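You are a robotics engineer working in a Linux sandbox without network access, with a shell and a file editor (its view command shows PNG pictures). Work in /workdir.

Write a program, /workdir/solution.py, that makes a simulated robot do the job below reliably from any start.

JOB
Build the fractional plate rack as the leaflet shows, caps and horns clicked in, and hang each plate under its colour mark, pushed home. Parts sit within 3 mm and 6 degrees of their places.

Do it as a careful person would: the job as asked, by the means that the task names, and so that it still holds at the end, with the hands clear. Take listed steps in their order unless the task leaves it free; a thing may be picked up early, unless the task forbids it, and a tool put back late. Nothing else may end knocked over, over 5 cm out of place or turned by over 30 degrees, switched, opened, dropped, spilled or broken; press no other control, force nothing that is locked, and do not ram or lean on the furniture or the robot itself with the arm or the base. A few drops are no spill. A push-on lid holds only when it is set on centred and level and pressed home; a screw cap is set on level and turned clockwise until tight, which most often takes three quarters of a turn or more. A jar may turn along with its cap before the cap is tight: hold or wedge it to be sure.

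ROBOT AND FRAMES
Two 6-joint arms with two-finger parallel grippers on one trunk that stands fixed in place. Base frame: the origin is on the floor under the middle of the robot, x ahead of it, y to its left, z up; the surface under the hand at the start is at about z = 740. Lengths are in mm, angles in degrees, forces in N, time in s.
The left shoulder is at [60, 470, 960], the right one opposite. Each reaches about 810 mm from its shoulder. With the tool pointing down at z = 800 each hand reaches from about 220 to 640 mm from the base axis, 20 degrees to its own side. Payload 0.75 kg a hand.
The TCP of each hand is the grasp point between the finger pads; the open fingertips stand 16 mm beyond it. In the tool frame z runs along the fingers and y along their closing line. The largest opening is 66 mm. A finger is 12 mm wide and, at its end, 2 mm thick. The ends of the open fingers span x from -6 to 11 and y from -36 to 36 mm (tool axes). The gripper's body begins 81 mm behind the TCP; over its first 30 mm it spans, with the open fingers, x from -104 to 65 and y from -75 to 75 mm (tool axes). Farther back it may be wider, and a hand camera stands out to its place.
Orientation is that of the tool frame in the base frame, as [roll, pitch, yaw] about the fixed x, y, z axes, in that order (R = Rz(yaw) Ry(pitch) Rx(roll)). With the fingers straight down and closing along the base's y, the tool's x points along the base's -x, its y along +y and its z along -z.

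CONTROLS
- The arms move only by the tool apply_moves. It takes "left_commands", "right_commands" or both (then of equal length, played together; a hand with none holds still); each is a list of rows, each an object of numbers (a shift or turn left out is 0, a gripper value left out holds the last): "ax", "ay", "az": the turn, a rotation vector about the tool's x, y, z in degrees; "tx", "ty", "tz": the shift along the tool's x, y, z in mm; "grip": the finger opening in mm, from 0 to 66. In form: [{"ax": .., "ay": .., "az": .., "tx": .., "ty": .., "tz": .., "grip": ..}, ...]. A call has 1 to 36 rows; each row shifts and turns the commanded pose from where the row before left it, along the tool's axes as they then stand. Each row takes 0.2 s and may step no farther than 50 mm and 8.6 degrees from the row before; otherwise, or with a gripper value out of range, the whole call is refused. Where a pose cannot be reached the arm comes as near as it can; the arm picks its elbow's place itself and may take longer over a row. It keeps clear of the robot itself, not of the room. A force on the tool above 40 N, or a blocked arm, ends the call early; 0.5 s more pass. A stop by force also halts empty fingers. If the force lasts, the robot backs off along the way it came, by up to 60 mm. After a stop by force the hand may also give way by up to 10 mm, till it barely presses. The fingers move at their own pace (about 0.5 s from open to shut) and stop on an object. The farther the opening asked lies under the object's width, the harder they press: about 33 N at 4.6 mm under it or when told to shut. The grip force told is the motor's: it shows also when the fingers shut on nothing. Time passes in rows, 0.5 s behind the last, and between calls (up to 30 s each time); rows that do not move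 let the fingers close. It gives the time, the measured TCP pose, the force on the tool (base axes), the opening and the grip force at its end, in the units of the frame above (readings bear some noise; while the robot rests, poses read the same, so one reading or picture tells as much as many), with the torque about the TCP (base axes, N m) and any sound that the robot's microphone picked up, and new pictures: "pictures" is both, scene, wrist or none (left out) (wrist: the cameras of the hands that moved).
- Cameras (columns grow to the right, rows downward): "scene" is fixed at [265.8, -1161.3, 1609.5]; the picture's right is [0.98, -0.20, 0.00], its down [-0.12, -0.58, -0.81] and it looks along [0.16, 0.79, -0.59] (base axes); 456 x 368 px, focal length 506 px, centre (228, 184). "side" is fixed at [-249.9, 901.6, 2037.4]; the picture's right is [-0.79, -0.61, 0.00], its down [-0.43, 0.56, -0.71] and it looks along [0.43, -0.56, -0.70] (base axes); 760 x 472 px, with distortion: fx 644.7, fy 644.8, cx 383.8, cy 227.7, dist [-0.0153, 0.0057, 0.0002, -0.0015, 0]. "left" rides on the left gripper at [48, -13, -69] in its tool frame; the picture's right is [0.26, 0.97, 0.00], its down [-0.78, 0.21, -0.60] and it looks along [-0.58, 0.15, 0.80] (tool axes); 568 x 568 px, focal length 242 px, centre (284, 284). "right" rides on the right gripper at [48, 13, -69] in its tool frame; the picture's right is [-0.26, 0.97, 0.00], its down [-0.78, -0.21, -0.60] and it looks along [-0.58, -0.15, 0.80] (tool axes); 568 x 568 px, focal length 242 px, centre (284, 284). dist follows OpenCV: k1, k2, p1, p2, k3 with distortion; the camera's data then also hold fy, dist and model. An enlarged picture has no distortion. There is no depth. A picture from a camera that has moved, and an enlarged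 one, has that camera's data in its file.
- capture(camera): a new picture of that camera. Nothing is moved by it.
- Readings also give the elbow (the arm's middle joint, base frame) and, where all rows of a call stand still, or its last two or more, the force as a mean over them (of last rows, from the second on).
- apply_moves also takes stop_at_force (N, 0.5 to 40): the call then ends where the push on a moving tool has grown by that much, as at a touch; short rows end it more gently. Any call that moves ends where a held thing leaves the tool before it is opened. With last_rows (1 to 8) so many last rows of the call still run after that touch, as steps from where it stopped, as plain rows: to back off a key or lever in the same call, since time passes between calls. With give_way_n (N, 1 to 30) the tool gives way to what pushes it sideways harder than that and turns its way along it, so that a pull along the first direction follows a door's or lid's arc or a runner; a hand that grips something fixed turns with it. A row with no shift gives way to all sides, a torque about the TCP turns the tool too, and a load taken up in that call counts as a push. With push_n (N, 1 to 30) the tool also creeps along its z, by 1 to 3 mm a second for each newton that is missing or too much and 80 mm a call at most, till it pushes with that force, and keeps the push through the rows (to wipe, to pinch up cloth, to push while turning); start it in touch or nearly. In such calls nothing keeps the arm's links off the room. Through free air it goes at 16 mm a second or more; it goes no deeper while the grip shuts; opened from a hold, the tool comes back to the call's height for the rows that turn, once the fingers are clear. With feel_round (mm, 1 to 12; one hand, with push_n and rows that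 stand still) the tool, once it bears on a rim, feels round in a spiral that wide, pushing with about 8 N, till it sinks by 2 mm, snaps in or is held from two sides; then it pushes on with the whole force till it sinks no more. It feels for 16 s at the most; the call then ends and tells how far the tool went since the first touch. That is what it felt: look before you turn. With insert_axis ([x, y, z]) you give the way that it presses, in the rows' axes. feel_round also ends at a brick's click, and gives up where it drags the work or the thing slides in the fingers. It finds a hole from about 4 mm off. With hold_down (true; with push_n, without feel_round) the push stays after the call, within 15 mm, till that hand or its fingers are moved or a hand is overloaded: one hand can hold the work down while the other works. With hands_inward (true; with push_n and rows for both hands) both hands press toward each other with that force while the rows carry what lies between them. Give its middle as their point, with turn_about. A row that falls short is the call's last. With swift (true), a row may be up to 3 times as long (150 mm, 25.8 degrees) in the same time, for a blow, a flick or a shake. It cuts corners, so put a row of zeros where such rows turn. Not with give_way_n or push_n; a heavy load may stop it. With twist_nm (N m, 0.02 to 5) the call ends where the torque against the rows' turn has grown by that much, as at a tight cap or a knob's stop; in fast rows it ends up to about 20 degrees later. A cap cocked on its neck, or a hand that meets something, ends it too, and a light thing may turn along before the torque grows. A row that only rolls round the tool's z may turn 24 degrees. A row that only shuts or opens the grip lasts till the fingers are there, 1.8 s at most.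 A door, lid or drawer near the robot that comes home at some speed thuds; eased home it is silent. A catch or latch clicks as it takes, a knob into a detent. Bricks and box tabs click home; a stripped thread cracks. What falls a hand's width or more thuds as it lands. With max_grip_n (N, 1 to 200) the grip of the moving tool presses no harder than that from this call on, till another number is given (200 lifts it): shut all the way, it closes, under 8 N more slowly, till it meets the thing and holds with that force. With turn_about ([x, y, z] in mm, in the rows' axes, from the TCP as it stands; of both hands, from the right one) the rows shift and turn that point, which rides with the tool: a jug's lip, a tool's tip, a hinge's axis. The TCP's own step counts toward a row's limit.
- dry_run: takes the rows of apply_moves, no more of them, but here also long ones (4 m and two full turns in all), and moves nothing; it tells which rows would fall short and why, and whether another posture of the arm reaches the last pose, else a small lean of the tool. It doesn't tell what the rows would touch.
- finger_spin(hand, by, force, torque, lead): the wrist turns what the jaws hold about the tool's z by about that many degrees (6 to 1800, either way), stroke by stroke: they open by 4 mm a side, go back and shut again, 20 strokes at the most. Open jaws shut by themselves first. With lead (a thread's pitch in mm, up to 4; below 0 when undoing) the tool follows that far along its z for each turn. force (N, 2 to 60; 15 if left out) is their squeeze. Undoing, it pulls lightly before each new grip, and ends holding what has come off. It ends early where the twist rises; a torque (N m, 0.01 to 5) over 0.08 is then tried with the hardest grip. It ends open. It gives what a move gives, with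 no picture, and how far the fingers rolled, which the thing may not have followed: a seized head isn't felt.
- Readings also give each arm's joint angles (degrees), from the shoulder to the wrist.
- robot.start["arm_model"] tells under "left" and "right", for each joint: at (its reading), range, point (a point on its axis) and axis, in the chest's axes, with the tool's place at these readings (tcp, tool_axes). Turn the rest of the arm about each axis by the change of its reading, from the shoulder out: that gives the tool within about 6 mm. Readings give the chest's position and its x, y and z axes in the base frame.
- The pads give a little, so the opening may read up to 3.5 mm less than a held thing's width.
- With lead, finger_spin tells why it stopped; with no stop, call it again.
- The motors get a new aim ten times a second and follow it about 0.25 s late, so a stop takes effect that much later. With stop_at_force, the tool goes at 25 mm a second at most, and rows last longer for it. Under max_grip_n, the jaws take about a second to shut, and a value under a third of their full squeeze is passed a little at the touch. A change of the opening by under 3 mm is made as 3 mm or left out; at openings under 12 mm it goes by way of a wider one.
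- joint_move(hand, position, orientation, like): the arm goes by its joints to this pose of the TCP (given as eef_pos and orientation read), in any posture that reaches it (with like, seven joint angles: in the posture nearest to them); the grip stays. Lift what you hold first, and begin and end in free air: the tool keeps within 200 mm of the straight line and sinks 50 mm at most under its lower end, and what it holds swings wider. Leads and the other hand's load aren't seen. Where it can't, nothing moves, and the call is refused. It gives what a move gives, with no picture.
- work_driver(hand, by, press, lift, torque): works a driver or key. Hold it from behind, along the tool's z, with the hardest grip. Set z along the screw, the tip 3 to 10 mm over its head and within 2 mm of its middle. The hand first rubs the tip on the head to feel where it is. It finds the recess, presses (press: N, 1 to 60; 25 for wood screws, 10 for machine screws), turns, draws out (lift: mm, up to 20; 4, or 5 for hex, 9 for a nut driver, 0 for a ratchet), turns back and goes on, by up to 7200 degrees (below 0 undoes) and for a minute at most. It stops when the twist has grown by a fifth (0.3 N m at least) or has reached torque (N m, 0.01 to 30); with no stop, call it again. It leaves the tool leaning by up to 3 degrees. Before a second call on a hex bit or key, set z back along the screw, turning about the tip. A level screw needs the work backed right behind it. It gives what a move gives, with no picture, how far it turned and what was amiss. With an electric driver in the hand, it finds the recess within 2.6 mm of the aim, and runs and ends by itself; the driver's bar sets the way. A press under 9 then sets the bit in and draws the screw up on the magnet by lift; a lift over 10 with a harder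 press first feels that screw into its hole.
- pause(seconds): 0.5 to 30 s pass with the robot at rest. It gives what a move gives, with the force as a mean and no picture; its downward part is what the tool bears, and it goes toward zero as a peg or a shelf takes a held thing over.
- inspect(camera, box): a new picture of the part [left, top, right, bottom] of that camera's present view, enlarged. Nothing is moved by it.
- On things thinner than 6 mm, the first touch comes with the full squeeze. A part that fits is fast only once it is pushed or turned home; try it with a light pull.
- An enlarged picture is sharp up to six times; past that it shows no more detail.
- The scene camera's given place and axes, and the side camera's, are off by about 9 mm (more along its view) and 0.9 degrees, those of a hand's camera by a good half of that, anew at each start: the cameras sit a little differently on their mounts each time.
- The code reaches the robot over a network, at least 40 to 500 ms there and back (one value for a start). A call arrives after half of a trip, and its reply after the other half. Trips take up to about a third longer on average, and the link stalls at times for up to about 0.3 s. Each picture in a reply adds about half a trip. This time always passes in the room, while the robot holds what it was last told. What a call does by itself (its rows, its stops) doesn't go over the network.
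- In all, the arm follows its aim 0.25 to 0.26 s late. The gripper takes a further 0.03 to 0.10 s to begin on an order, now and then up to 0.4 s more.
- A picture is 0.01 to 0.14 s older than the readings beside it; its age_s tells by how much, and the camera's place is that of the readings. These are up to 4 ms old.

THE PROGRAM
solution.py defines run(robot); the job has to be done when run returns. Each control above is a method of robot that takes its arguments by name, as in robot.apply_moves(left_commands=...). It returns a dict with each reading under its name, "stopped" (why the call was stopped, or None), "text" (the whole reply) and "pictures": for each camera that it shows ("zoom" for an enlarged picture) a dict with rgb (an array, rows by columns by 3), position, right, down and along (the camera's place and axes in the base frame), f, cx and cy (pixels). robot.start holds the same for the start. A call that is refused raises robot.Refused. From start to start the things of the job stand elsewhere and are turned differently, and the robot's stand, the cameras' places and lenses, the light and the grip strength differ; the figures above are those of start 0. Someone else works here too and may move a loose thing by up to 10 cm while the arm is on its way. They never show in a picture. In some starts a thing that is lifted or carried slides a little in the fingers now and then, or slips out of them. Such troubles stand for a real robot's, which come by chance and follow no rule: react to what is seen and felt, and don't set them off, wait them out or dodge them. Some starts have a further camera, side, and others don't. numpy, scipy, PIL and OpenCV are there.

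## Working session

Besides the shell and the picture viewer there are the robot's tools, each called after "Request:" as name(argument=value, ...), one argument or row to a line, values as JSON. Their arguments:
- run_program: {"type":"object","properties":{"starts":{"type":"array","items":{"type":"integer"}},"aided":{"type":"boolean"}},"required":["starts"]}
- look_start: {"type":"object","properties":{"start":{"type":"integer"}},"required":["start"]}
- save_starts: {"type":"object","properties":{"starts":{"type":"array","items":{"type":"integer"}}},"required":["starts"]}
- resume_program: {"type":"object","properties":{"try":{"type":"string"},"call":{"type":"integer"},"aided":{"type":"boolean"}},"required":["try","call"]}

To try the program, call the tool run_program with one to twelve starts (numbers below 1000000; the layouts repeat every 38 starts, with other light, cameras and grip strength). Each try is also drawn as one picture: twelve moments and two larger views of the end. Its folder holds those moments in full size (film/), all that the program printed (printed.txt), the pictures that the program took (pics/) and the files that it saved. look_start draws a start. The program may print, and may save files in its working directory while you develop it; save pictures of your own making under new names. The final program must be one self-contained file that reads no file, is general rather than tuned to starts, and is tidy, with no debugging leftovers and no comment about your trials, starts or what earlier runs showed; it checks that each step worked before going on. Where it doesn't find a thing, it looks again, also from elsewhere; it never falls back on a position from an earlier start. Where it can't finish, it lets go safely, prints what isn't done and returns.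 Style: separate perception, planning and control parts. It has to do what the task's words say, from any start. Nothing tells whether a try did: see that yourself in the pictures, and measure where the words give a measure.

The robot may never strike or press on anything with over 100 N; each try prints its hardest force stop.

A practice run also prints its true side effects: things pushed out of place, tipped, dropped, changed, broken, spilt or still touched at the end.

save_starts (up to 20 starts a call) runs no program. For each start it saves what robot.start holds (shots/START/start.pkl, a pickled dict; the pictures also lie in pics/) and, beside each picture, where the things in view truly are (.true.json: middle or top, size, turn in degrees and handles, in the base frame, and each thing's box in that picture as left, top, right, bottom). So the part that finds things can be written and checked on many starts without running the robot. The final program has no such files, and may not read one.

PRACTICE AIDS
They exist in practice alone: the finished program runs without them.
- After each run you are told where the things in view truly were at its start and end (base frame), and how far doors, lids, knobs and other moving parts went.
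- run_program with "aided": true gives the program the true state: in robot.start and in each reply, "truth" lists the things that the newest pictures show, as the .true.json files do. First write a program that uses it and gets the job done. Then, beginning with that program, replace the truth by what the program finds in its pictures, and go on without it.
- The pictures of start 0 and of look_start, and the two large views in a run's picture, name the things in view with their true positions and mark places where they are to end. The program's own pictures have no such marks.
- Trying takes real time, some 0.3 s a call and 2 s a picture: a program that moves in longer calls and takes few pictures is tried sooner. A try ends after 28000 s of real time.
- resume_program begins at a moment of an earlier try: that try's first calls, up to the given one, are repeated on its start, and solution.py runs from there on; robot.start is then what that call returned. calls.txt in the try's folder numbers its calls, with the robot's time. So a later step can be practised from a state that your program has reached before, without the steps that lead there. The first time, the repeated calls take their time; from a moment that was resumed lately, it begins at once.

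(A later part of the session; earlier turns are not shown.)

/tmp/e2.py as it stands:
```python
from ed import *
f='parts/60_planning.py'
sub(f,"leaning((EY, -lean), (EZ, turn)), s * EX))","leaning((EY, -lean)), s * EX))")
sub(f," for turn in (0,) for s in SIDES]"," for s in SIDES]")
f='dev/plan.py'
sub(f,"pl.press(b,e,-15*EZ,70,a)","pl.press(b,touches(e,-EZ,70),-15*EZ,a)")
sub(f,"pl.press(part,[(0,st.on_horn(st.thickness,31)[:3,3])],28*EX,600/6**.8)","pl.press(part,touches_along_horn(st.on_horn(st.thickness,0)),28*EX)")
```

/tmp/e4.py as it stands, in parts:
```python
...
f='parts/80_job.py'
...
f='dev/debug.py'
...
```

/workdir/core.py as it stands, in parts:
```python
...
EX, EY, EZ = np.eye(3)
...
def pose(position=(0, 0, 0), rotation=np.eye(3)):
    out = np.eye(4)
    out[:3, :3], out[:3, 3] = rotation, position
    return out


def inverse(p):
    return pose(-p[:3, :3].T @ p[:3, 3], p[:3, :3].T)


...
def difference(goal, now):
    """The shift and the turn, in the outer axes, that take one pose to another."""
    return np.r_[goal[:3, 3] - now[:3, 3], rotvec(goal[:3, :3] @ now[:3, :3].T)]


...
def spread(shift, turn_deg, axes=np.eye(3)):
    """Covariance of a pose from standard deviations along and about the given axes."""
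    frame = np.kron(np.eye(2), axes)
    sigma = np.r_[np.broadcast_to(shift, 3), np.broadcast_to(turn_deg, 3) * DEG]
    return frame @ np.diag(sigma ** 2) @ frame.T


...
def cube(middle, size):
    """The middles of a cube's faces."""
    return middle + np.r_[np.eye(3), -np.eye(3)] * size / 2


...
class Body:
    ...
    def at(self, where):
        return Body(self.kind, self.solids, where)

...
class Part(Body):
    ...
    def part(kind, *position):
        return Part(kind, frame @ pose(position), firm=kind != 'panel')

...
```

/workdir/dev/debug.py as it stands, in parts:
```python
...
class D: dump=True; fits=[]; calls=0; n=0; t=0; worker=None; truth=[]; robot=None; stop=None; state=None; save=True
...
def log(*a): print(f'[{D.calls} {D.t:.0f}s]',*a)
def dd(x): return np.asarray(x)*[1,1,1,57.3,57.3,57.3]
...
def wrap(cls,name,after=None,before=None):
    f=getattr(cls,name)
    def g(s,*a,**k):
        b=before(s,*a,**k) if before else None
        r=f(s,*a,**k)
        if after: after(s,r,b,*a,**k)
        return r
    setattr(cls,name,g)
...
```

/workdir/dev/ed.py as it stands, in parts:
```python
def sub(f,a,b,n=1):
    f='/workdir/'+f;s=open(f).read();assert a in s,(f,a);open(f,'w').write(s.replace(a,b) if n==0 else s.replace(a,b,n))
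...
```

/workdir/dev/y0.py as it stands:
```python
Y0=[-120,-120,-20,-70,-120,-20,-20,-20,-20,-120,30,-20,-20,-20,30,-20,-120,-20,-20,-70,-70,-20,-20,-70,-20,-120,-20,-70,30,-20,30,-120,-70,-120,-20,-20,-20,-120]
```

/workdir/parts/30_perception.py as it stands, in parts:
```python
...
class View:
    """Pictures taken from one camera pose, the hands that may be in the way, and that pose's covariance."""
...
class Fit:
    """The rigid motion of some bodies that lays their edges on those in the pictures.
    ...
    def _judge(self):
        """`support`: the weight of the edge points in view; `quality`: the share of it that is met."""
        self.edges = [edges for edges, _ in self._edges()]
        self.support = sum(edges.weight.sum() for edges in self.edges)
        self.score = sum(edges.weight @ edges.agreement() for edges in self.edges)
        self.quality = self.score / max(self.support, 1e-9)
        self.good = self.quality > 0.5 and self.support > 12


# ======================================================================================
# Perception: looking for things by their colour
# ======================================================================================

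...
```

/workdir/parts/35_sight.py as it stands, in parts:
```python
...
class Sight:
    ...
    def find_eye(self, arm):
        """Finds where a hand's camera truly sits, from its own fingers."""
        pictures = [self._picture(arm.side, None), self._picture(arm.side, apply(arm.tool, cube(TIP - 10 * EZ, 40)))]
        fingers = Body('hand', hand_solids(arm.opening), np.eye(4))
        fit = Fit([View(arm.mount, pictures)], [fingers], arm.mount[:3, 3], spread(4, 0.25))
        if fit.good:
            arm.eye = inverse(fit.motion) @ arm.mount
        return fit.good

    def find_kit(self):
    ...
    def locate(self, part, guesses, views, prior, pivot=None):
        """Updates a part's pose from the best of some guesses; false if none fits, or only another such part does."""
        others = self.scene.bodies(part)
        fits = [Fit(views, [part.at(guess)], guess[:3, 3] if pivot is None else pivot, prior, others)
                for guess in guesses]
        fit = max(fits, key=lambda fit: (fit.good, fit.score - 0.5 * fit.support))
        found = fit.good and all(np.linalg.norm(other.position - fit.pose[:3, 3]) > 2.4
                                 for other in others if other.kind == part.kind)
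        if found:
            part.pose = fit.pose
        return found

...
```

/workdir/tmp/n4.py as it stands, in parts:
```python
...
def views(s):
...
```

```bash
cd /workdir && cat parts/80_job.py
```

```text
# ======================================================================================
# The job: the leaflet's steps
# ======================================================================================

class Step:
    """One part to be brought to its seat.  The subclasses say where that is and how the part goes in.

    `inserted`: the part sits in its guides.  `short`: it has yet to be pushed home there.
    """

    kind, clicks, shoves = None, False, False
    NEAR, TILT = 1.8, 4 * DEG
    SHORTFALLS, PLAY = (0, 5, 10), (2, 3)

    def __init__(self, worker, name):
        self.worker, self.name = worker, name
        self.part = self.origin = self.arm = None
        self.inserted = self.short = False
        self.snaps = np.inf

    @property
    def done(self):
        return bool(self.part and self.part.built)

    @property
    def clicked(self):
        return self.clicks and self.worker.link.heard['snap'] > self.snaps

    @property
    def frame(self):
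        return self.worker.scene.base.pose

    def direction(self, axis):
        return self.frame[:3, :3] @ axis

    def own_seat(self):
        """The seat, turned as the part lies."""
        return most_alike(self.kind, self.seat, self.part.pose)

    def offset(self):
        """How far the part lies from its seat, along the rack's axes, and by how much it is turned."""
        way = difference(self.part.pose, self.own_seat())
        return way[:3] @ self.frame[:3, :3], np.linalg.norm(way[3:])

    def spares(self):
        return [part for part in self.worker.scene.parts if part.kind == self.kind and not part.built]

    def fetch(self):
        """Gets a fitting part into a hand that can put it in; gives the plan for that."""
        worker = self.worker
        for _ in range(3):
            if not (self.part and worker.holder(self.part)):
                self.part, plan = worker.planner.picking(self.spares(), self.place)
                self.origin = self.part.pose
                worker.pick_up(self.part, plan)
            arm = worker.holder(self.part)
            plan = worker.planner.placing(arm, self.place)
            if plan.arm:
                return plan
            (worker.hand_over if self.kind in ROUND else worker.put_down)(arm, self.place)
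        raise Trouble(f'the {self.kind} cannot be brought to its place')

    def put_in(self):
        """Fetches the part and inserts it; one that has not gone in is drawn back, one that has clicked never is."""
        worker, plan = self.worker, self.fetch()
        self.arm, watcher = plan.arm, worker.carry(plan, self.place)
        self.snaps = worker.link.heard['snap']
        try:
            self.insert(self.arm, watcher)
        except Trouble:
            if not self.clicked:
                self.back_out()
                raise
        self.inserted, self.short = True, self.kind in RINGS
        if self.arm.held:
            worker.let_go(self.arm)

    def back_out(self):
        place, arm = self.place, self.arm
        if arm.held:
            out, start = -unit(place.way_in), place.pose[:3, 3] - place.way_in
            arm.line(shifted(arm.tool, max((start - self.part.position) @ out, 0) * out))

    def attempt(self):
        """Goes on with the step from where it stands, and looks whether the part is then in its seat."""
        if not self.inserted:
            self.put_in()
        if self.short:
            self.arm, self.short = self.press(), False
        self.check()

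    def check(self):
        worker, part = self.worker, self.part
        watcher = worker.watch(self.arm, part, self.seat)
        if self.shoves:
            worker.sight.follow_rack()
        part.pose = self.own_seat()
        if not worker.sight.locate(part, self.nearly_seated(), worker.views_of(part, self.arm, watcher),
                                   spread(*self.PLAY)):
            raise Missing(f'the {self.kind} is not to be seen in its place')
        if self.is_seated():
            part.pose, part.built, part.firm = self.own_seat(), True, True
        elif self.clicks:
            raise Missing(f'the {self.kind} is not in its seat')
        self.short = not part.built

    def is_seated(self):
        shift, turn = self.offset()
        return np.linalg.norm(shift) < self.NEAR and turn < self.TILT

    def nearly_seated(self):
        return [shifted(self.own_seat(), -back * unit(self.place.way_in)) for back in self.SHORTFALLS]

    def recover(self):
        """Finds out where the rack and the part are after a trouble."""
        worker, part = self.worker, self.part
        worker.sight.follow_rack()
        if part and not worker.holder(part):
            worker.find(part, [guess for guess in (self.origin, *self.nearly_seated())
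                               if np.linalg.norm(guess[:2, 3] - part.position[:2]) < 50])
            self.inserted = self.arm is not None and self.is_inserted()
            self.short = self.inserted and not self.clicks

    def is_inserted(self):
        if self.clicks:
            return self.clicked and self.is_seated()
        (shift, turn), inward = self.offset(), unit(self.place.way_in) @ self.frame[:3, :3]
        return (np.linalg.norm(np.cross(shift, inward)) < 5 and -shift @ inward < self.SHORTFALLS[-1] + 2
                and turn < 25 * DEG)

    def lead(self, arm, *poses):
        """Leads the held part slowly through some poses, in which it may touch the rack."""
        arm.line(*(self.worker.tool_for(arm, goal) for goal in poses), pace=0.2, touching=True)


class PanelStep(Step):
    """The panel slides down between the posts."""

    kind = 'panel'
    CORNERS = np.array([(0, s * PANEL_HALF, 0) for s in SIDES])
    NEAR, SHORTFALLS = 2.5, (0, 5, 10, 25, 40)

    @property
    def seat(self):
        return self.frame @ pose([0, 0, BASE_TOP])

    @property
    def place(self):
        return Place(self.seat, -(POST_TOP - BASE_TOP + 16) * EZ)

    def insert(self, arm, watcher):
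        """One corner goes in first and finds its post's web, which leaves all the play for the other."""
        end = np.sign(SHOULDERS[arm.side][1])

        def slanted(first, second, gap):
            tilt = rot(EX * end * (first - second) / (2 * PANEL_HALF))
            return self.frame @ pose([0, end * (1 - gap), POST_TOP + (first + second) / 2], tilt)

        self.worker.line_up(arm, watcher, slanted(5, 20, 4), -EZ, self.CORNERS, 1.3)
        self.lead(arm, slanted(-6, 9, 4), slanted(-6, 9, -0.5))
        self.lead(arm, slanted(-7, 3, -0.5))
        self.lead(arm, slanted(-12, -6, -0.5), slanted(-22, -22, 0.5))
        self.worker.measure_load(arm, watcher)
        if apply(arm.held.pose, self.CORNERS)[:, 2].max() > TABLE_Z + POST_TOP - 8:
            raise Trouble('the panel has caught on a post')
        self.lead(arm, shifted(self.seat, -2 * EZ))

    def press(self):
        top = apply(self.seat, PANEL_HEIGHT * EZ)
        way_in = -(self.offset()[0][2] + 15) * EZ
        return self.worker.press(self.part, self.seat, touches([(0, top)], -EZ, 140), way_in)


class ClickStep(Step):
    """A part that clicks in.  It is pushed by the hand that holds it, since fingertips would dig into it."""

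    clicks = True

    def push_again(self):
        """Takes hold of the part in its seat and pushes it, in case it has come loose there."""
        worker, part = self.worker, self.part
        plan = worker.planner.transfer(part, [self.place._replace(pose=part.pose, play=APPROACH_PLAY)])
        if plan.arm:
            worker.grasp(part, plan)
            try:
                self.push_home(plan.arm)
            finally:
                worker.let_go(plan.arm)


class CapStep(ClickStep):
    """A cap goes astride a post and clicks."""

    kind = 'cap'
    FEET = np.array([(s * 12.5, 0, CAP_TOP - CAP_HEIGHT) for s in SIDES])
    NEAR, TILT, FORCES = 3.0, 8 * DEG, (20, 24, 28)

    def __init__(self, worker, name, y):
        super().__init__(worker, name)
        self.y = y

    @property
    def seat(self):
        return self.frame @ pose([0, self.y, POST_TOP + 1])

    @property
    def place(self):
        return Place(self.seat, -28 * EZ)

    def spares(self):
        """Caps lie anywhere on the table, so one may have yet to be found."""
        if not super().spares():
            cap = Part('cap', np.eye(4))
            self.worker.find(cap)
            self.worker.scene.parts.append(cap)
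        return super().spares()

    def slanted(self, tilt, gap, height):
        """The pose that has the near leg's foot some way before the post and above its top."""
        foot = pose([-POST_HALF - gap, self.y, POST_TOP + height], rot(-tilt * DEG * EY))
        return self.frame @ foot @ pose(-self.FEET[0])

    def insert(self, arm, watcher):
        """The near leg goes down first and finds the post, which leaves all the play for the far one."""
        self.worker.line_up(arm, watcher, self.slanted(18, 3.5, 4), -EZ, self.FEET, 1.5)
        self.lead(arm, self.slanted(18, 3.5, -4.5), self.slanted(18, -1.5, -4.5))
        self.lead(arm, self.slanted(8, -1.5, -5.5), self.slanted(0, 1, -8))
        for force in self.FORCES:
            self.worker.measure_load(arm, watcher)
            if self.offset()[0][2] > 6:
                raise Trouble('the cap has caught on the post')
            self.centre(arm)
            arm.push(self.part.position, -EZ, [force])
            if self.clicked:
                return
        raise Trouble('the cap has not clicked in')

    def push_home(self, arm):
        arm.push(self.part.position, -EZ, self.FORCES)

    def centre(self, arm):
        """Sets the cap down on the middle of the post, since nothing guides it along the panel."""
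        aim = shifted(self.seat, -0.5 * EZ)
        for _ in range(5):
            self.lead(arm, shifted(aim, 4 * EZ), aim)
            aside = self.offset()[0][1]
            if abs(aside) < 0.8:
                return
            aim = shifted(aim, self.direction(-0.5 * aside * EY))


class HornStep(ClickStep):
    """A horn's peg goes into a hole of the panel and clicks, while the other hand keeps the rack from sliding."""

    kind, shoves = 'horn', True
    ENDS = np.array([(-HORN_LENGTH / 4, 0, 0), (HORN_LENGTH / 2 + PEG_LENGTH, 0, 0)])
    NEAR, TILT, FORCES = 3.0, 6 * DEG, (17, 21, 25, 29, 33)
    WIDEST, DOWNWARD = 475.0, 3.5
    PECKS = ((1, 0), (3.5, 0), (1, 2.5), (1, -2.5), (-2, 0))

    def __init__(self, worker, name, mark):
        super().__init__(worker, name)
        self.y = MARKS[mark]

    @property
    def seat(self):
        return self.frame @ pose([PANEL_FACE - HORN_LENGTH / 2, self.y, BASE_TOP + HOLE_HEIGHT])

    @property
    def place(self):
        """An arm's waist can only push the horn home if that lies not too far to its side."""
        sides = [side for side, shoulder in SHOULDERS.items() if abs(self.seat[1, 3] - shoulder[1]) < self.WIDEST]
        return Place(self.seat, self.direction((PEG_LENGTH + 16) * EX), sides=sides)

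    def spots(self):
        """Where the rack can be held down: best near the horn and on the panel, which might else lift a cap."""
        def row(x, z, reach, cost):
            return [(cost + abs(y - 1.6 * self.y) / 25, apply(self.frame, [x, y, z])) for y in range(-reach, reach + 1, 30)]

        scene = self.worker.scene
        return {scene.base: row(-68, BASE_TOP, 180, 6), scene.panel: row(0, BASE_TOP + PANEL_HEIGHT, 135, 0)}

    def before_hole(self, arm, gap, aside, up):
        """The pose that has the peg's tip some way before the panel, toward the arm's side, and up."""
        return shifted(self.seat, self.direction([-PEG_LENGTH - gap, aside * np.sign(SHOULDERS[arm.side][1]), up]))

    def insert(self, arm, watcher):
        self.worker.line_up(arm, watcher, self.before_hole(arm, 4, *self.PECKS[0]), self.direction(EX), self.ENDS, 1.2)
        self.push_home(arm, self.feel_in)
        if not self.clicked:
            raise Trouble('the horn has not clicked in')

    def push_home(self, arm, lead_in=None):
        with self.worker.holding_down(arm, self.spots()) as steady:
            if lead_in:
                lead_in(arm)
            arm.push(apply(self.part.pose, HORN_LENGTH / 2 * EX), self.direction(EX), self.FORCES, steady, self.DOWNWARD)

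    def feel_in(self, arm):
        """Leads the peg into its hole; where it bears on the rim, tries again a little to each side.

        An arm that is held up gives way from its own side, so it is on that side that the rim guides the peg in.
        """
        inward, ends = self.direction(EX), apply(arm.hold, self.ENDS)
        for peck in self.PECKS:
            start = self.worker.tool_for(arm, self.before_hole(arm, 4, *peck))
            if arm.miss(start, inward, ends) > 1.5:
                arm.settle(start, inward, 1.2, ends)
            self.lead(arm, self.before_hole(arm, -3, *peck), self.seat)
            if self.offset()[0][0] > 4 - PEG_LENGTH:
                return
        raise Trouble('the horn has caught on its way in')


class RingStep(Step):
    """A bumper or a plate is hung on a horn, in front of what hangs there, and pushed home."""

    SHORTFALLS = (-4, 0, 4, 9, 14, 20, 26, 32, 38)
    PLAY = ([2, 0.8, 0.8], [0.1, 1.5, 2])

    def __init__(self, worker, name, kind, mark, stack):
        super().__init__(worker, name)
        self.kind, self.ring, self.y = kind, RINGS[kind], MARKS[mark]
        self.free = HORN_LENGTH - stack
        self.hung = min(self.ring.thickness + 8, self.free - 13)

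    def on_horn(self, past, above=0.0):
        """The pose that has the ring's far face some way past the horn's nose."""
        return self.frame @ pose([PANEL_FACE - HORN_LENGTH + past - self.ring.thickness / 2, self.y,
                                  BASE_TOP + HOLE_HEIGHT + above])

    def past(self):
        return self.free + self.offset()[0][0]

    @property
    def seat(self):
        return self.on_horn(self.free, HORN_RADIUS - self.ring.bore)

    @property
    def place(self):
        return Place(self.on_horn(self.hung), self.direction((self.hung + 12) * EX))

    def insert(self, arm, watcher):
        """The ring goes on by short stages, so that it presses but lightly if it catches."""
        self.worker.line_up(arm, watcher, self.threading(arm, -4), self.direction(EX), np.zeros((1, 3)), 1.2)
        for past in np.r_[np.linspace(4, self.hung + 1, 3), self.hung + 5]:
            self.lead(arm, self.threading(arm, past))
            if self.past() > self.hung - 2:
                self.lead(arm, self.on_horn(self.past(), HORN_RADIUS - self.ring.bore))
                return
            if self.past() < past - 7:
                break
        raise Trouble(f'the {self.kind} has caught on the horn')

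    def threading(self, arm, past):
        """The pose some way on the horn in which the ring slides best.

        It keeps the fingertips off the horn.  The ring is also held toward the arm's side and up,
        since friction then bends the arm so as to ease it; on the other side it would lock.
        """
        tips = apply(arm.tool, np.linspace(*FINGER[:2], 5)) - self.part.position
        axis = self.part.pose[:3, 0]
        inmost = min(tips - np.outer(tips @ axis, axis), key=np.linalg.norm)
        easing = np.interp(past, [0, 12], [1.3, 3.0]) * unit([0, np.sign(SHOULDERS[arm.side][1]), 0.5])
        return shifted(self.on_horn(past), easing + unit(inmost) * max(self.ring.bore - np.linalg.norm(inmost), 0) / 2)

    def is_seated(self):
        (deep, _, _), turn = self.offset()
        return deep > -self.NEAR and turn < self.TILT

    def press(self):
        way_in = self.direction((self.free - self.past() + 10) * EX)
        face = self.on_horn(self.free - self.ring.thickness / 2)
        return self.worker.press(self.part, self.own_seat(), touches_along_horn(face), way_in)


class Job:
    """The leaflet's steps in their order."""

    TRIES = 8

    def __init__(self, worker):
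        self.worker = worker
        self.steps = [PanelStep(worker, 'the panel')]
        self.steps += [CapStep(worker, f'the {side} cap', y) for side, y in (('left', POST_Y), ('right', -POST_Y))]
        self.outermost = self.steps[1:]
        self.steps += [HornStep(worker, f'the horn under the {mark} mark', mark)
                       for mark in ('white', 'orange', 'teal')]
        self.steps += [RingStep(worker, f'the bumper under the {mark} mark', 'bumper', mark, 0) for mark in MARKS]
        for mark, count in (('orange', 4), ('teal', 4), ('white', 2)):
            self.steps += [RingStep(worker, f'{mark} plate {k + 1}', mark, mark,
                                    RINGS['bumper'].thickness + k * RINGS[mark].thickness) for k in range(count)]
            self.outermost.append(self.steps[-1])

    def prepare(self):
        """Finds the kit, the panel, the leaflet, and those of the caps that are in view."""
        worker = self.worker
        worker.survey()
        worker.find(worker.scene.panel)
        views = worker.sight.overview()
        worker.sight.find_leaflet(views)
        for _ in range(2):
            cap = Part('cap', np.eye(4))
            if worker.sight.search(cap, views):
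                worker.scene.parts.append(cap)

    def do(self, step, troubled=False):
        for _ in range(self.TRIES):
            try:
                if troubled:
                    step.recover()
                    troubled = False
                step.attempt()
                if step.done:
                    return
            except Trouble as trouble:
                print(f'{step.name}: {trouble}')
                troubled = True
        raise Trouble(f'{step.name} could not be put in')

    def review(self, steps):
        """Looks whether the parts of some finished steps are still in their seats, and puts back those that are not."""
        for step in steps:
            step.part.built = step.part.firm = False
            step.arm = self.worker.arms['right' if step.seat[1, 3] > 0 else 'left']
            self.do(step)

    def refasten(self, near):
        """If a part has been heard to pop out, pushes one after the other, the likeliest first, till one clicks."""
        heard, steps = self.worker.link.heard, [step for step in self.steps if step.clicks and step.done]
        steps.sort(key=lambda step: (step.kind != 'cap', np.linalg.norm(step.seat[:3, 3] - near)))
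        if heard['snap'] - heard['pop'] < len(steps):
            for step in steps:
                if heard['snap'] - heard['pop'] < len(steps):
                    with suppress(Trouble):
                        step.push_again()
            self.review(steps)
        heard['pop'] = heard['snap'] - len(steps)

    def build(self):
        for step in self.steps:
            if not step.done:
                self.do(step)
                self.refasten(step.seat[:3, 3])
        self.review(self.outermost)

    def leave(self):
        """Puts down what is still in a hand, and takes the hands clear of the rack."""
        worker = self.worker
        for step in self.steps:
            for _ in range(3):
                if step.part and worker.holder(step.part):
                    with suppress(Trouble):
                        worker.put_back(worker.holder(step.part), step.origin)
        if worker.planner and not any(arm.held for arm in worker.arms.values()):
            with suppress(Trouble):
                worker.stand_back()


def run(robot):
    job = Job(Worker(robot))
    try:
        job.prepare()
        job.build()
    except Trouble as trouble:
        print(f'Stopped: {trouble}.')
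    job.leave()
    undone = [step.name for step in job.steps if not step.done]
    print('Not done: ' + ', '.join(undone) + '.' if undone else 'The rack is built and every plate hangs in its place.')
```

```bash
cd /workdir && cat tmp/e2.py; cat dev/ed.py; cat dev/reach.py; cat dev/debug.py; cat dev/g.py 2>/dev/null | head -60; ls; ls runs 2>/dev/null | tail -5
```

```text
from g import *
import glob,os,json,time
def load(f):
    d=json.load(open(f[:-4]+'.json'));d['rgb']=cv2.imread(f)[:,:,::-1];return Picture(d)
for d in sorted(glob.glob('/workdir/runs/032_start*')):
  w=pickle.load(open(d+'/state00.pkl','rb'))[2].worker
  P=sorted(glob.glob(d+'/pics/*.png'))[4:8]
  for side,fs in (('left',P[:2]),('right',P[2:])):
    pics=[load(f) for f in fs]
    mount=w.arms[side].mount;fingers=Body('hand',hand_solids(66),np.eye(4))
    t=time.time();res=[]
    for sh in np.r_[np.zeros((1,3)),cube(np.zeros(3),12)]:
        cam=shifted(mount,sh);f=Fit([View(cam,pics)],[fingers],cam[:3,3],spread(4,.25))
        res.append((f.score-.5*f.support,f.quality,(inverse(f.motion)@cam)[:3,3]-mount[:3,3],f))
    b=max(res,key=lambda r:r[0])
    print(d[14:],side,'mount',difference(mount,nominal_eye(side))*[1,1,1,57,57,57],'online',difference(w.arms[side].eye,mount)[:3],'first',round(res[0][1],2),res[0][2],'best',round(b[1],2),b[2],'agree',sum(np.linalg.norm(r[2]-b[2])<1 for r in res),'***' if np.linalg.norm(res[0][2]-b[2])>1 else '')
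    if d.endswith('14') and side=='left':
        for r in res: print(r[:3])
        mont([overlay(e,.5) for r in (res[0],b) for e in r[3].edges],'/workdir/tmp/a.png',2)
def sub(f,a,b,n=1):
    f='/workdir/'+f;s=open(f).read();assert a in s,(f,a);open(f,'w').write(s.replace(a,b) if n==0 else s.replace(a,b,n))
def between(f,a,b,new):
    f='/workdir/'+f;s=open(f).read();i=s.index(a);j=s.index(b,i) if b else len(s);open(f,'w').write(s[:i]+new+s[j:])
from plan import *
rng=np.random.default_rng(1)
def trial(s,n):
    w=setup(s);pl=w.planner;job=Job(w);out=[]
    caps=[p for p in w.scene.parts if p.kind=='cap']
    todo=([(w.scene.panel,job.steps[0])] if abs(w.scene.panel.pose[0,3]-595)>3 else [])+[(c,job.steps[2]) for c in caps if c.position[0]>560 or c.position[0]<280]
    for part,st in todo:
        if part.kind=='cap': w.scene.panel.pose=job.steps[0].seat
        res=[];t0=time.time()
        for k in range(n):
            for a in w.arms.values():
                a.calibration=Calibration(a.side);e=a.calibration.errors
                if k: e.mean=rng.normal(size=24)*np.sqrt(np.diag(e.covariance))
            try: p,t=pl.picking([part],st.place);res.append(f'{t.cost:.1f}{t.arm.side[0]}{t.grasp.width:.0f}')
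            except Trouble: res.append('NONE')
        print(s,part.kind,part.position.round(),(rotvec(part.pose)/DEG).round(),*res,f'{(time.time()-t0)/n:.1f}s',flush=True)
if __name__=='__main__':
    for s in sys.argv[2:]: trial(int(s),int(sys.argv[1]))

# ---------------- development only ----------------
import pickle, base64, sys, io, time, traceback, types
np.set_printoptions(precision=1, suppress=True, linewidth=250)
class D: dump=True; fits=[]; calls=0; n=0; t=0; worker=None; truth=[]; robot=None; stop=None; state=None; save=True
_out=open('log.txt','a');_print=print
def print(*a): _print(*a,file=_out,flush=True)
def log(*a): print(f'[{D.calls} {D.t:.0f}s]',*a)
def dd(x): return np.asarray(x)*[1,1,1,57.3,57.3,57.3]
class Spy:
    class Refused(Exception): pass
    def __init__(s,r): s.r=r;s.start=r.start
    def __getattr__(s,n):
        if n.startswith('__') or n=='r': raise AttributeError(n)
        f=getattr(s.r,n)
        def g(**k):
            rep=f(**k);D.calls+=1;D.t=rep.get('time_s',D.t)
            if rep.get('truth'): D.truth=rep['truth']
            if n=='apply_moves':
                extra=[l for l in rep['text'].split('\n') if not l.startswith(('left_','right_','chest','time_s','right joints','left joints','truth','stops so far'))]
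                if extra: log('   TEXT',' | '.join(extra)[:400])
            return rep
        return g
    def __getstate__(s): return {}
def kit(p):
    return inverse(D.worker.scene.fixtures[1].pose)@p
def truth_of(part):
    if not D.truth or D.worker.scene is None: return ''
    y0=min((-120,-70,-20,30),key=lambda y:abs(y-D.worker.scene.fixtures[1].pose[1,3]));c=apply(kit(part.pose),[0,0,50] if part.kind=='panel' else [0,0,-3.5] if part.kind=='cap' else [0,0,0])
    L=[t for t in D.truth if part.kind in t['name'] and part.kind!='leaflet']
    if not L: return ''
    t=min(L,key=lambda t:np.linalg.norm(np.array(t['centre'])-[490,y0,740]-c));return f"err {c-(np.array(t['centre'])-[490,y0,740])} yaw {t.get('yaw')} tilt {t.get('tilt')}"
def shot(fit,name):
    if not D.save: return
    ims=[]
    for e in fit.edges:
        im=np.ascontiguousarray((255*(e.picture.rgb[:,:,::-1]/255.)**.75).astype(np.uint8))
        for p,k in zip(e.pixels,e.agreement()): cv2.circle(im,(int((p[0]-.5)*16),int((p[1]-.5)*16)),14,(0,255,0) if k>.4 else (0,0,255),-1,cv2.LINE_AA,4)
        if im.shape[0]==im.shape[1]: im=im[::-1,::-1]
        ims.append(cv2.resize(im,(im.shape[1]*568//im.shape[0],568)))
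    cv2.imwrite(f'd{D.calls:03d}_{name}.jpg',np.hstack(ims))
def wrap(cls,name,after=None,before=None):
    f=getattr(cls,name)
    def g(s,*a,**k):
        b=before(s,*a,**k) if before else None
        r=f(s,*a,**k)
        if after: after(s,r,b,*a,**k)
        return r
    setattr(cls,name,g)
_fi=Fit.__init__
def _init(s,*a,**k): _fi(s,*a,**k);s.bodies=[b.at(b.pose) for b in s.bodies];D.fit=s;D.fits=D.fits[-40:]+[s]
Fit.__init__=_init
def a_bear(s,r,b,name,view,*a):
    f=D.fit;log(f'   bear {name} q{f.quality:.2f}/{f.support:.0f} {dd(f.twist)}'+('' if r else ' BAD'))
    if not r: shot(f,'bear')
wrap(Sight,'_take_bearings',a_bear)
def a_meas(s,r,b,part,views,*a,**k):
    f=D.fit;P=kit(f.pose);log(f'   meas {part.kind} q{f.quality:.2f}/{f.support:.0f} d{dd(f.twist)} sd{np.sqrt(np.diag(f.covariance))[:3]} at {P[:3,3]} r{rotvec(P)/DEG}',truth_of(part),'' if r else 'BAD');shot(f,part.kind)
    arm=D.worker.holder(part)
    if arm and part.kind in RINGS: log('   tip radii',np.linalg.norm(apply(inverse(part.pose)@arm.tool,np.array(FINGER[:2]))[:,1:],axis=1))
    if D.dump: pickle.dump((part,views,a,k,s.scene,D.truth),open(f'view{D.calls:03d}.pkl','wb'))
    if D.save and not r: pickle.dump((part,views,a,k,s.scene),open(f'bad{D.calls:03d}.pkl','wb'))
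def a_loc(s,r,b,part,guesses,views,*a,**k):
    fits=D.fits[-len(guesses):];D.fit=max(fits,key=lambda fit:(fit.good,fit.score-.5*fit.support))
    if len(guesses)>1: log('   guesses',*[f'{f.score-.5*f.support:.0f}@{kit(f.pose)[0,3]:.1f},{kit(f.pose)[2,3]:.0f}' for f in fits[:9]]);a_meas(s,r,b,part,views,*a,**k)
wrap(Sight,'locate',a_loc)
wrap(Sight,'find_eye',lambda s,r,b,arm:log('eye',arm.side,round(D.fit.quality,2),dd(D.fit.twist)))
wrap(Sight,'find_kit',lambda s,r,b:log('kit',r and (s.scene.base.pose[:3,3],rotvec(s.scene.base.pose)/DEG)))
def all_truth(kind):
    y0=min((-120,-70,-20,30),key=lambda y:abs(y-D.worker.scene.frame[1,3]))
    return [((np.array(t['centre'])-[490,y0,740]).astype(int).tolist(),t.get('yaw'),t.get('tilt')) for t in D.truth if kind in t['name']]
def b_search(s,part,views):
    log('search for',part.kind,all_truth(part.kind))
    if D.calls>30: pickle.dump((part,views,s.scene,D.truth),open(f'search{D.calls:03d}.pkl','wb'))
wrap(Sight,'search',lambda s,r,b,part,*a,**k:log('search',part.kind,r),b_search)
def a_follow(s,r,b,*legs,touching=False,**k):
    path=legs[-1]
    e=difference(s.tool,s.calibration.tool(path[-1]));log(f'  {s.side[0]} {"touch" if touching else "move"} {np.linalg.norm(s.tool[:3,3]-b):.0f} err {dd(e)} dq{((s.q-path[-1])/DEG*100).round().astype(int)} F{s.force} g{s.opening}')
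wrap(Arm,'follow',a_follow,lambda s,*a,**k:s.tool[:3,3])
wrap(Arm,'grip',lambda s,r,b,o:log(f'  {s.side[0]} grip {o} -> {s.opening} {s.reply[s.side+"_grasp_force"]}N'))
_call=Arm._call
def call(s,rows,**k):
    T=s.tool;r=_call(s,rows,**k)
    if D.push is not None: log(f'  {s.side[0]} push {D.push:.0f} moved {dd(difference(s.tool,T))} F{s.force} g{s.opening}');D.push=None
    return r
Arm._call=call;D.push=None
wrap(Arm,'exert',None,lambda s,p,*f:setattr(D,'push',np.linalg.norm(f,axis=1).max()))
def show_plan(what,t):
    if t.arm: log(f' {what} {t.cost:.1f} {t.arm.side} w{t.grasp.width}',*[f'q{(t.arm.calibration.joints(T)/DEG).round().astype(int)} z{T[:3,2]}' for T in t.tools])
    else: log(what,'none')
wrap(Worker,'grasp',None,lambda s,part,plan:show_plan('grasp '+part.kind,plan))
wrap(Worker,'carry',None,lambda s,plan,place:show_plan('carry',plan))
wrap(Worker,'_touch',None,lambda s,r,w:log(' touch plan',r[0].side,apply(kit(r[1]),TIP),r[1][:3,2],r[1][:3,0],'q',(r[0].calibration.joints(r[1])/DEG).round().astype(int)))
_so=slide_of
def slide_of(*a,**k): D.slide=r=_so(*a,**k);return r
def a_rack(s,r,b):
    P=kit(s.scene.base.pose);log(f' rack q{D.slide[2]:.2f} sure {D.slide[1]:.1f} d{dd(D.slide[0])} at',P[:3,3],rotvec(P)/DEG,'' if r else 'BAD')
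wrap(Sight,'follow_rack',a_rack)
wrap(ClickStep,'push_again',None,lambda s:log('=== PUSH AGAIN',s.name))
wrap(Job,'review',None,lambda s,st:log('=== REVIEW',len(st)))
class Stop(BaseException): pass
def b_do(s,step,**k):
    k=s.steps.index(step);log('=== STEP',k,step.name)
    s.worker.link.start=None
    for a in s.worker.arms.values(): a.reply=None
    pickle.dump((D.calls,k,s),open(f'state{k:02d}.pkl','wb'))
    if D.stop is not None and k>=D.stop: raise Stop
wrap(Job,'do',None,b_do)
def _gs(s): return {k:v for k,v in s.__dict__.items() if k!='shades'}
Picture.__getstate__=_gs
_wi=Worker.__init__
def wi(s,r): D.worker=s;_wi(s,r)
Worker.__init__=wi
_mod=types.ModuleType('core');_mod.__dict__.update({k:v for k,v in globals().items() if not k.startswith('__')});sys.modules['core']=_mod
for _k,_v in list(globals().items()):
    if isinstance(_v,type) and _v.__module__==globals().get('__name__'): _v.__module__='core'
_run=run
def run(robot):
    spy=Spy(robot);Spy.Refused=robot.Refused
    try:
        if robot.start['time_s']==0: return _run(spy)
        import zlib
        state=min(D.states,key=lambda e:abs(e[0]-robot.start['time_s']));D.stop=state[2]
        D.calls,k,rack=pickle.loads(zlib.decompress(base64.b64decode(state[1])));D.worker=w=rack.worker;w.link.robot=spy
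        resume(rack,k)
    except Stop: log('stopped for practice')
    except Exception as e: traceback.print_exc(file=_out);_print('CRASH',repr(e)[:150],D.calls)
    finally: log('cpu',round(time.process_time()))
def resume(rack,k):
    try: rack.build()
    except Trouble as e: print('Stopped',e)
    rack.leave()
import sys,pickle;sys.path.insert(0,'/workdir');sys.path.insert(0,'/workdir/dev')
from core import *
from mont import mont
np.set_printoptions(precision=2,suppress=True,linewidth=200)
def tcp_of(s,h): return pose(s[h+'_eef_pos'],Rotation.from_euler('xyz',s[h+'_orientation'],degrees=True).as_matrix())
def nominal_eye(h):
    d=pickle.load(open('/workdir/shots/0/start.pkl','rb'));return inverse(tcp_of(d,h))@given_camera(d['pictures'][h])
def bright(rgb,gam=.7): return np.ascontiguousarray((255*(rgb[:,:,::-1]/255.)**gam).astype(np.uint8))
def wire(im,pic,cam,bodies,col=(0,255,0)):
    for b in bodies:
        for s in b.solids:
            if isinstance(s,Hull):
                for a,d in zip(s.start,s.span):
                    P=apply(b.pose,[a,a+d])
                    if (apply(inverse(cam),P)[:,2]<20).any(): continue
                    p=(pic.project(cam,P)-.5)*16;cv2.line(im,tuple(p[0].astype(int).tolist()),tuple(p[1].astype(int).tolist()),col,1,cv2.LINE_AA,4)
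            else:
                P=apply(b.pose,s.outline(apply(inverse(b.pose),cam[:3,3]),2)[0])
                for p in pic.project(cam,P[apply(inverse(cam),P)[:,2]>20]): cv2.circle(im,(int((p[0]-.5)*16),int((p[1]-.5)*16)),10,col,-1,cv2.LINE_AA,4)
    return im
def overlay(e,gam=.7):
    im=bright(e.picture.rgb,gam);a=e.agreement()
    for p,k in zip(e.pixels,a): cv2.circle(im,(int((p[0]-.5)*16),int((p[1]-.5)*16)),16,(0,255,0) if k>.4 else (0,0,255),-1,cv2.LINE_AA,4)
    return im
def loadpic(f):
    r=pickle.load(open(f,'rb'));d=list(r['pictures'].values())[0];return r,Picture(d),given_camera(d)
def _ss(s,d): s.__dict__.update(d);s.shades=cv2.GaussianBlur(shade(s.rgb),(0,0),0.8)
Picture.__setstate__=_ss
import core as _core
_core.Spy=type('Spy',(),{})
core.py
dev
parts
parts_v1
parts_v2
parts_v3
pics
py
runs
shots
solution.py
start0
tmp
032_start34
032_start6
032_start9
033_start14
033_start2
```

```bash
cd /workdir && cp -r parts parts_v4 && ./py tmp/e2.py; cat dev/plan.py
```

```text
032_start10 left mount [ 0.09 -1.33  0.44 -0.02  0.06 -0.02] online [ 3.04 -1.57  4.93] first 0.89 [ 3.11 -1.6   4.78] best 0.89 [ 3.11 -1.61  4.88] agree 7 
032_start10 right mount [ 0.06  0.61 -0.55 -0.01  0.06 -0.08] online [ 3.76 -2.24 -2.47] first 0.93 [ 3.83 -2.22 -2.62] best 0.93 [ 3.84 -2.29 -2.63] agree 7 
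032_start101 left mount [ 1.26 -0.87  0.48  0.07 -0.04  0.11] online [ 2.95 -1.41 -1.65] first 0.88 [ 3.02 -1.43 -1.8 ] best 0.88 [ 3.06 -1.42 -1.81] agree 7 
032_start101 right mount [-0.32  0.79 -0.49  0.13  0.03  0.09] online [ 0.85  3.23 -3.38] first 0.89 [ 0.92  3.25 -3.53] best 0.89 [ 0.93  3.18 -3.54] agree 7 
032_start14 left mount [-2.74  0.26  6.26  0.01  0.01  0.07] online [ 9.21  0.27 -6.46] first 0.87 [ 11.41  -2.45 -13.23] best 0.87 [ 11.4   -2.53 -13.22] agree 4 
(np.float64(52.71557544212567), np.float64(0.8681255268304865), array([ 11.41,  -2.45, -13.23]))
(np.float64(52.802413581072344), np.float64(0.8687319384153097), array([ 11.45,  -2.44, -13.25]))
(np.float64(41.89467212410318), np.float64(0.7624157351963871), array([ 9.13,  0.38, -6.28]))
(np.float64(38.23880514301291), np.float64(0.7035603148416977), array([ 4.5 , -1.94,  4.78]))
(np.float64(37.71529555339842), np.float64(0.7007734658152698), array([ 4.48, -1.93,  4.65]))
(np.float64(52.85259805353755), np.float64(0.869082388642022), array([ 11.4 ,  -2.53, -13.22]))
(np.float64(52.71383840060514), np.float64(0.8707020984571389), array([ 11.43,  -2.44, -13.38]))
032_start14 right mount [-0.    0.55 -0.55  0.04  0.04 -0.  ] online [-0.58  3.65 -4.13] first 0.87 [-0.65  3.63 -3.97] best 0.87 [-0.61  3.62 -3.98] agree 7 
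032_start2 left mount [ 1.71 -0.87  0.6   0.02  0.03 -0.01] online [-5.26 -3.76  2.5 ] first 0.89 [-5.26 -3.76  2.5 ] best 0.89 [-5.25 -3.7   2.49] agree 7 
032_start2 right mount [-0.38  0.48 -0.16  0.06  0.1  -0.05] online [-6.81 -4.94  6.6 ] first 0.85 [-6.81 -4.94  6.6 ] best 0.85 [-6.83 -4.93  6.6 ] agree 4 
032_start23 left mount [-0.06 -0.41  0.55  0.11 -0.01 -0.05] online [-1.57  2.74  2.81] first 0.82 [-1.5   2.72  2.67] best 0.82 [-1.51  2.66  2.67] agree 7 
032_start23 right mount [ 0.02  0.48 -0.15  0.04  0.05 -0.01] online [-1.88  2.44 -6.28] first 0.88 [-1.81  2.47 -6.44] best 0.88 [-1.81  2.4  -6.45] agree 7 
032_start34 left mount [-0.36 -1.07  0.31 -0.02  0.08 -0.01] online [ 0.36 -0.15  0.2 ] first 0.79 [ 0.42 -0.17  0.05] best 0.79 [ 0.46 -0.17  0.05] agree 7 
032_start34 right mount [ 0.12  0.3  -0.12  0.07  0.01 -0.09] online [-1.53 -2.91  6.09] first 0.79 [-1.46 -2.89  5.95] best 0.8 [-1.47 -2.88  6.03] agree 7 
032_start6 left mount [-0.   -0.22  0.99  0.02  0.08  0.11] online [0.14 0.39 6.45] first 0.89 [0.14 0.39 6.45] best 0.89 [0.13 0.38 6.53] agree 7 
032_start6 right mount [-0.21 -0.01 -0.58  0.12  0.13  0.01] online [ 2.62 -1.3  -5.95] first 0.88 [ 2.62 -1.3  -5.95] best 0.88 [ 2.66 -1.3  -5.96] agree 7 
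032_start9 left mount [ 0.99 -0.07  0.76  0.04  0.04  0.06] online [-1.64  1.53  5.98] first 0.88 [-1.58  1.5   5.84] best 0.88 [-1.58  1.49  5.93] agree 7 
032_start9 right mount [-0.17 -0.01 -0.52  0.05  0.03 -0.07] online [ 2.42  2.99 -8.76] first 0.88 [ 2.49  3.02 -8.92] best 0.89 [ 2.51  3.01 -9.08] agree 7 
from g import *
from y0 import Y0
import time,json,glob,os
class R: pass
def setup(s):
    r=R();r.start=pickle.load(open(f'/workdir/shots/{s}/start.pkl','rb'));w=Worker(r)
    sc=Scene(pose([490,Y0[s],740]));T={}
    for f in glob.glob(f'/workdir/shots/{s}/**/*.true.json',recursive=True):
        j=json.load(open(f))
        for t in (j if isinstance(j,list) else j.get('things',j)): T[(t['name'],tuple(round(x) for x in t['centre']))]=t
    for t in T.values():
        if 'cap' in t['name']: sc.parts.append(Part('cap',on_table(*t['centre'][:2],t['yaw']*DEG,11)))
        if 'panel' in t['name'] and t['tilt']==90: sc.parts[0].pose=on_table(*t['centre'][:2],(t['yaw']+90)*DEG,t['centre'][2]-790)
    LF=pickle.load(open('/workdir/dev/leaflets.pkl','rb'))[s];sc.bystanders.append(Body('leaflet',leaflet_solids(),LF[0]));sc.panel.pose=LF[1]
    w.scene=w.sight.scene=sc;w.planner=Planner(sc,w.arms)
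    for a in w.arms.values(): a.q=w.rest_posture(a)
    return w
def qs(arm,T): return ','.join(str(int(round(v))) for v in arm.calibration.joints(T)[2:]/DEG)+'z'+','.join(f'{v:.1f}' for v in T[:3,2])
def show(t):
    if t.arm is None: return 'NONE'
    return f'{t.cost:.1f} {t.arm.side[0]} w{t.grasp.width:.0f} '+' '.join(qs(t.arm,T) for T in t.tools)
def hold(part,t):
    a=t.arm;a.q=a.calibration.joints(t.tools[0]);a.opening=t.grasp.width;a.take(part,t.grasp);return a
def dry(s,upto=19,verbose=True):
    w=setup(s);pl=w.planner;job=Job(w);out=[]
    for k,st in enumerate(job.steps[:upto]):
        t0=time.time();free=[p for p in w.scene.parts if p.kind==st.kind and not p.built]
        try: part,t=pl.picking(free,st.place)
        except Trouble as e: print(' ',s,k,'NONE',e,[(p.position.round(),(rotvec(p.pose)/DEG).round()) for p in free],flush=True);st.part=free[0];free[0].pose=st.seat;free[0].built=True;continue
        txt=show(t);a=hold(part,t);t=pl.placing(a,st.place)
        if not t.arm:
            try:
                if st.kind in ROUND:
                    T,t=pl.handover(a,a.twin,st.place);txt+=' HANDOVER '+qs(a,T)+' > '+show(t);a.held=None;part.pose=T@a.hold
                    t=pl.placing(hold(part,t),st.place);t.arm.held=None
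                else:
                    p,t=pl.stopover(part,st.place,partial(pl.placing,a));txt+=f' STOPOVER {p.pose[:3,3]} '+show(t);part.pose=p.pose;t=pl.transfer(part,[place_of(part),st.place])
                txt+=' > '+show(t)
            except Trouble as e: txt+=' NONE '+str(e);t=NO_TRANSFER
        a.held=None
        st.part=part
        if t.arm and st.kind=='horn':
            a=t.arm;a.opening=47;a.q=a.calibration.joints(shifted(t.tools[-1],[-15,0,0]));part.pose=shifted(st.seat,[-15,0,0])
            c,p=min((pl.press(b,b.pose,touches(e,-EZ,70),-15*EZ,a) for b,e in st.spots().items()),key=lambda x:x[0])
            txt+=' BRACE '+(f'{c:.1f} {(apply(p[1],TIP)-w.scene.base.position).round()} {qs(*p)} gap{arms_gap(p[0],[p[0].calibration.joints(p[1])],a,a.q,True):.0f}' if p else 'NONE')
        part.pose=st.seat;part.built=True
        if st.kind in RINGS and (st.free>44 or st.kind=="white"):
            c,p=pl.press(part,part.pose,touches_along_horn(st.on_horn(st.free-st.ring.thickness/2)),28*EX);txt+=' PRESS '+(f'{c:.1f} {p[0].side[0]} {qs(*p)}' if p else 'NONE')
        if verbose or 'NONE' in txt or 'OVER' in txt: print(' ',s,k,st.kind,txt,f'{time.time()-t0:.0f}s',flush=True)
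if __name__=='__main__':
    for s in sys.argv[1:]: print('start',s,Y0[int(s)]);dry(int(s),int(os.environ.get('UPTO',19)))
```

```bash
cd /workdir && cat > tmp/e.py <<'EOF'
from ed import *
sub('parts/35_sight.py','''        fit = Fit([View(arm.mount, pictures)], [fingers], arm.mount[:3, 3], spread(4, 0.25))
        if fit.good:
            arm.eye = inverse(fit.motion) @ arm.mount
        return fit.good
''','''        prior = spread([4, 4, 5], 0.25, arm.mount[:3, :3])
        guesses = [arm.mount @ pose(shift) for shift in (*np.outer((0, -14, 14), EZ), *cube(np.zeros(3), 12))]
        fit = best_of(Fit([View(guess, pictures)], [fingers], guess[:3, 3], prior) for guess in guesses)
        if fit.good:
            arm.eye = inverse(fit.motion) @ fit.views[0].camera
''')
sub('parts/35_sight.py','''        fits = [Fit(views, [part.at(guess)], guess[:3, 3] if pivot is None else pivot, prior, others)
                for guess in guesses]
        fit = max(fits, key=lambda fit: (fit.good, fit.score - 0.5 * fit.support))
''','''        fit = best_of(Fit(views, [part.at(guess)], guess[:3, 3] if pivot is None else pivot, prior, others)
                      for guess in guesses)
''')
sub('parts/30_perception.py','''        self.good = self.quality > 0.5 and self.support > 12
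''','''        self.good = self.quality > 0.5 and self.support > 12


def best_of(fits):
    return max(fits, key=lambda fit: (fit.good, fit.score - 0.5 * fit.support))
''')
sub('dev/debug.py','''wrap(Sight,'find_eye',lambda s,r,b,arm:log('eye',arm.side,round(D.fit.quality,2),dd(D.fit.twist)))''','''wrap(Sight,'find_eye',lambda s,r,b,arm:log('eye',arm.side,[round(f.quality,2) for f in D.fits[-9:]],dd(difference(arm.eye,arm.mount))))''')
EOF
./py tmp/e.py; dev/lg 032 165 200 10 | cut -c1-260 | head -90
```

```text
awk: fatal: cannot open file `/workdir/runs/026_start10/log.txt' for reading: No such file or directory
```

```bash
cd /workdir && cat dev/lg; ls runs | tr '\n' ' '; grep -n "===\|slipped\|search\|: the" runs/032_start10/log.txt | cut -c1-220 | head -60
```

```text
#!/bin/bash
# lg run from_call to_call : compact log
d=$(ls -d /workdir/runs/$(printf %03d $1)_* | head -1); [ -n "$4" ] && d=/workdir/runs/$(printf %03d $1)_start$4
awk -v a=$2 -v b=$3 '{if(match($0,/^\[[0-9]+/)) n=substr($0,2,RLENGTH-1)+0; if(n>=a&&n<=b) print}' $d/log.txt | grep -v 'bear .*\]$' | grep -v 'TEXT stops so far' | grep -E '^(\[|core|[A-Za-z])' | grep -v '^Traceback' | sed -E 's/ +/ /g; s/\[ /[/g; s/ \]/]/g; s/ dq\[[^]]*\]//; s/\| stops so far.*//; s/ sd\[[^]]*\]//; s/^\[([0-9]+) [0-9]+s\]/\1/' | cut -c1-230
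002_start1 004_start0 005_start0 006_start0 007_start0 007_start10 007_start2 008_start0 009_start0 010_start0 011_start2 012_start2 013_start0 014_start2 015_start2 016_start0 017_start0 018_start0 018_start10 018_start2 019_start0 019_start10 019_start2 019_start3 020_start0 020_start10 020_start2 020_start3 021_start2 022_start10 023_start2 024_start10 025_start10 025_start101 025_start102 025_start103 025_start104 025_start105 025_start2 025_start3 026_start0 027_start10 027_start101 027_start102 027_start103 027_start105 027_start2 028_start101 029_start101 030_start101 031_start10 031_start101 031_start102 031_start103 031_start18 031_start2 031_start20 031_start34 031_start6 031_start9 032_start10 032_start101 032_start14 032_start2 032_start23 032_start34 032_start6 032_start9 033_start14 033_start2 12:[14 6s] search for panel [([105, 0, 56], -90.0, 90)]
15:[14 6s] search panel True
20:[18 6s] search for cap [([-165, -251, 7], 142.0, 0), ([-61, -284, 7], -170.0, 0)]
25:[20 6s] search cap True
26:[20 6s] search for cap [([-165, -251, 7], 142.0, 0), ([-61, -284, 7], -170.0, 0)]
29:[22 6s] search cap True
30:[22 6s] === STEP 0 the panel
63:[50 72s] === STEP 1 the left cap
111:[90 138s] === STEP 2 the right cap
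144:[117 186s] === STEP 3 the horn under the white mark
184:[149 244s] === STEP 4 the horn under the orange mark
207:[169 287s]    TEXT heard: thud | stopped in row 7 (left hand): the held thing left the tool; the commanded pose is now the measured one
209:the horn under the orange mark: the horn has slipped from the fingers
215:[176 289s] search for horn []
218:[178 289s] search horn True
224:the horn under the orange mark: the horn is no longer where it was
274:the horn under the orange mark: the horn has not clicked in
296:[248 426s]    TEXT stopped in row 5 (left hand): the arm was blocked; the commanded pose is now the measured one
301:the horn under the orange mark: the horn has not clicked in
328:the horn under the orange mark: the horn has not clicked in
354:the horn under the orange mark: the horn has not clicked in
376:[314 539s]    TEXT stopped in row 5 (left hand): the arm was blocked; the commanded pose is now the measured one
379:[316 542s]    TEXT stopped in row 5 (left hand): the arm was blocked; the commanded pose is now the measured one
384:the horn under the orange mark: the horn has not clicked in
411:the horn under the orange mark: the horn has not clicked in
412:Stopped: the horn under the orange mark could not be put in.
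423:[351 600s]    TEXT left hand out of reach, approached as far as the arm can: row 3 (row 3: the arm would meet the robot's body; short by 13.0 mm and 1.0 degrees)
425:[352 601s]    TEXT left hand out of reach, approached as far as the arm can: row 3 (row 3: the arm would meet the robot's body; short by 12.0 mm and 0.0 degrees)
426:[353 602s]    TEXT left hand out of reach, approached as far as the arm can: row 2 (row 2: the arm would meet the robot's body; short by 3.0 mm and 0.0 degrees)
434:[361 614s]    TEXT left hand out of reach, approached as far as the arm can: row 3 (row 3: the arm would meet the robot's body; short by 5.0 mm and 0.0 degrees)
441:[367 623s]    TEXT left hand out of reach, approached as far as the arm can: row 1 (row 1: the arm would meet the robot's body; short by 18.0 mm and 1.0 degrees)
442:Not done: the horn under the orange mark, the horn under the teal mark, the bumper under the orange mark, the bumper under the teal mark, the bumper under the white mark, orange plate 1, orange plate 2, orange plate 
```

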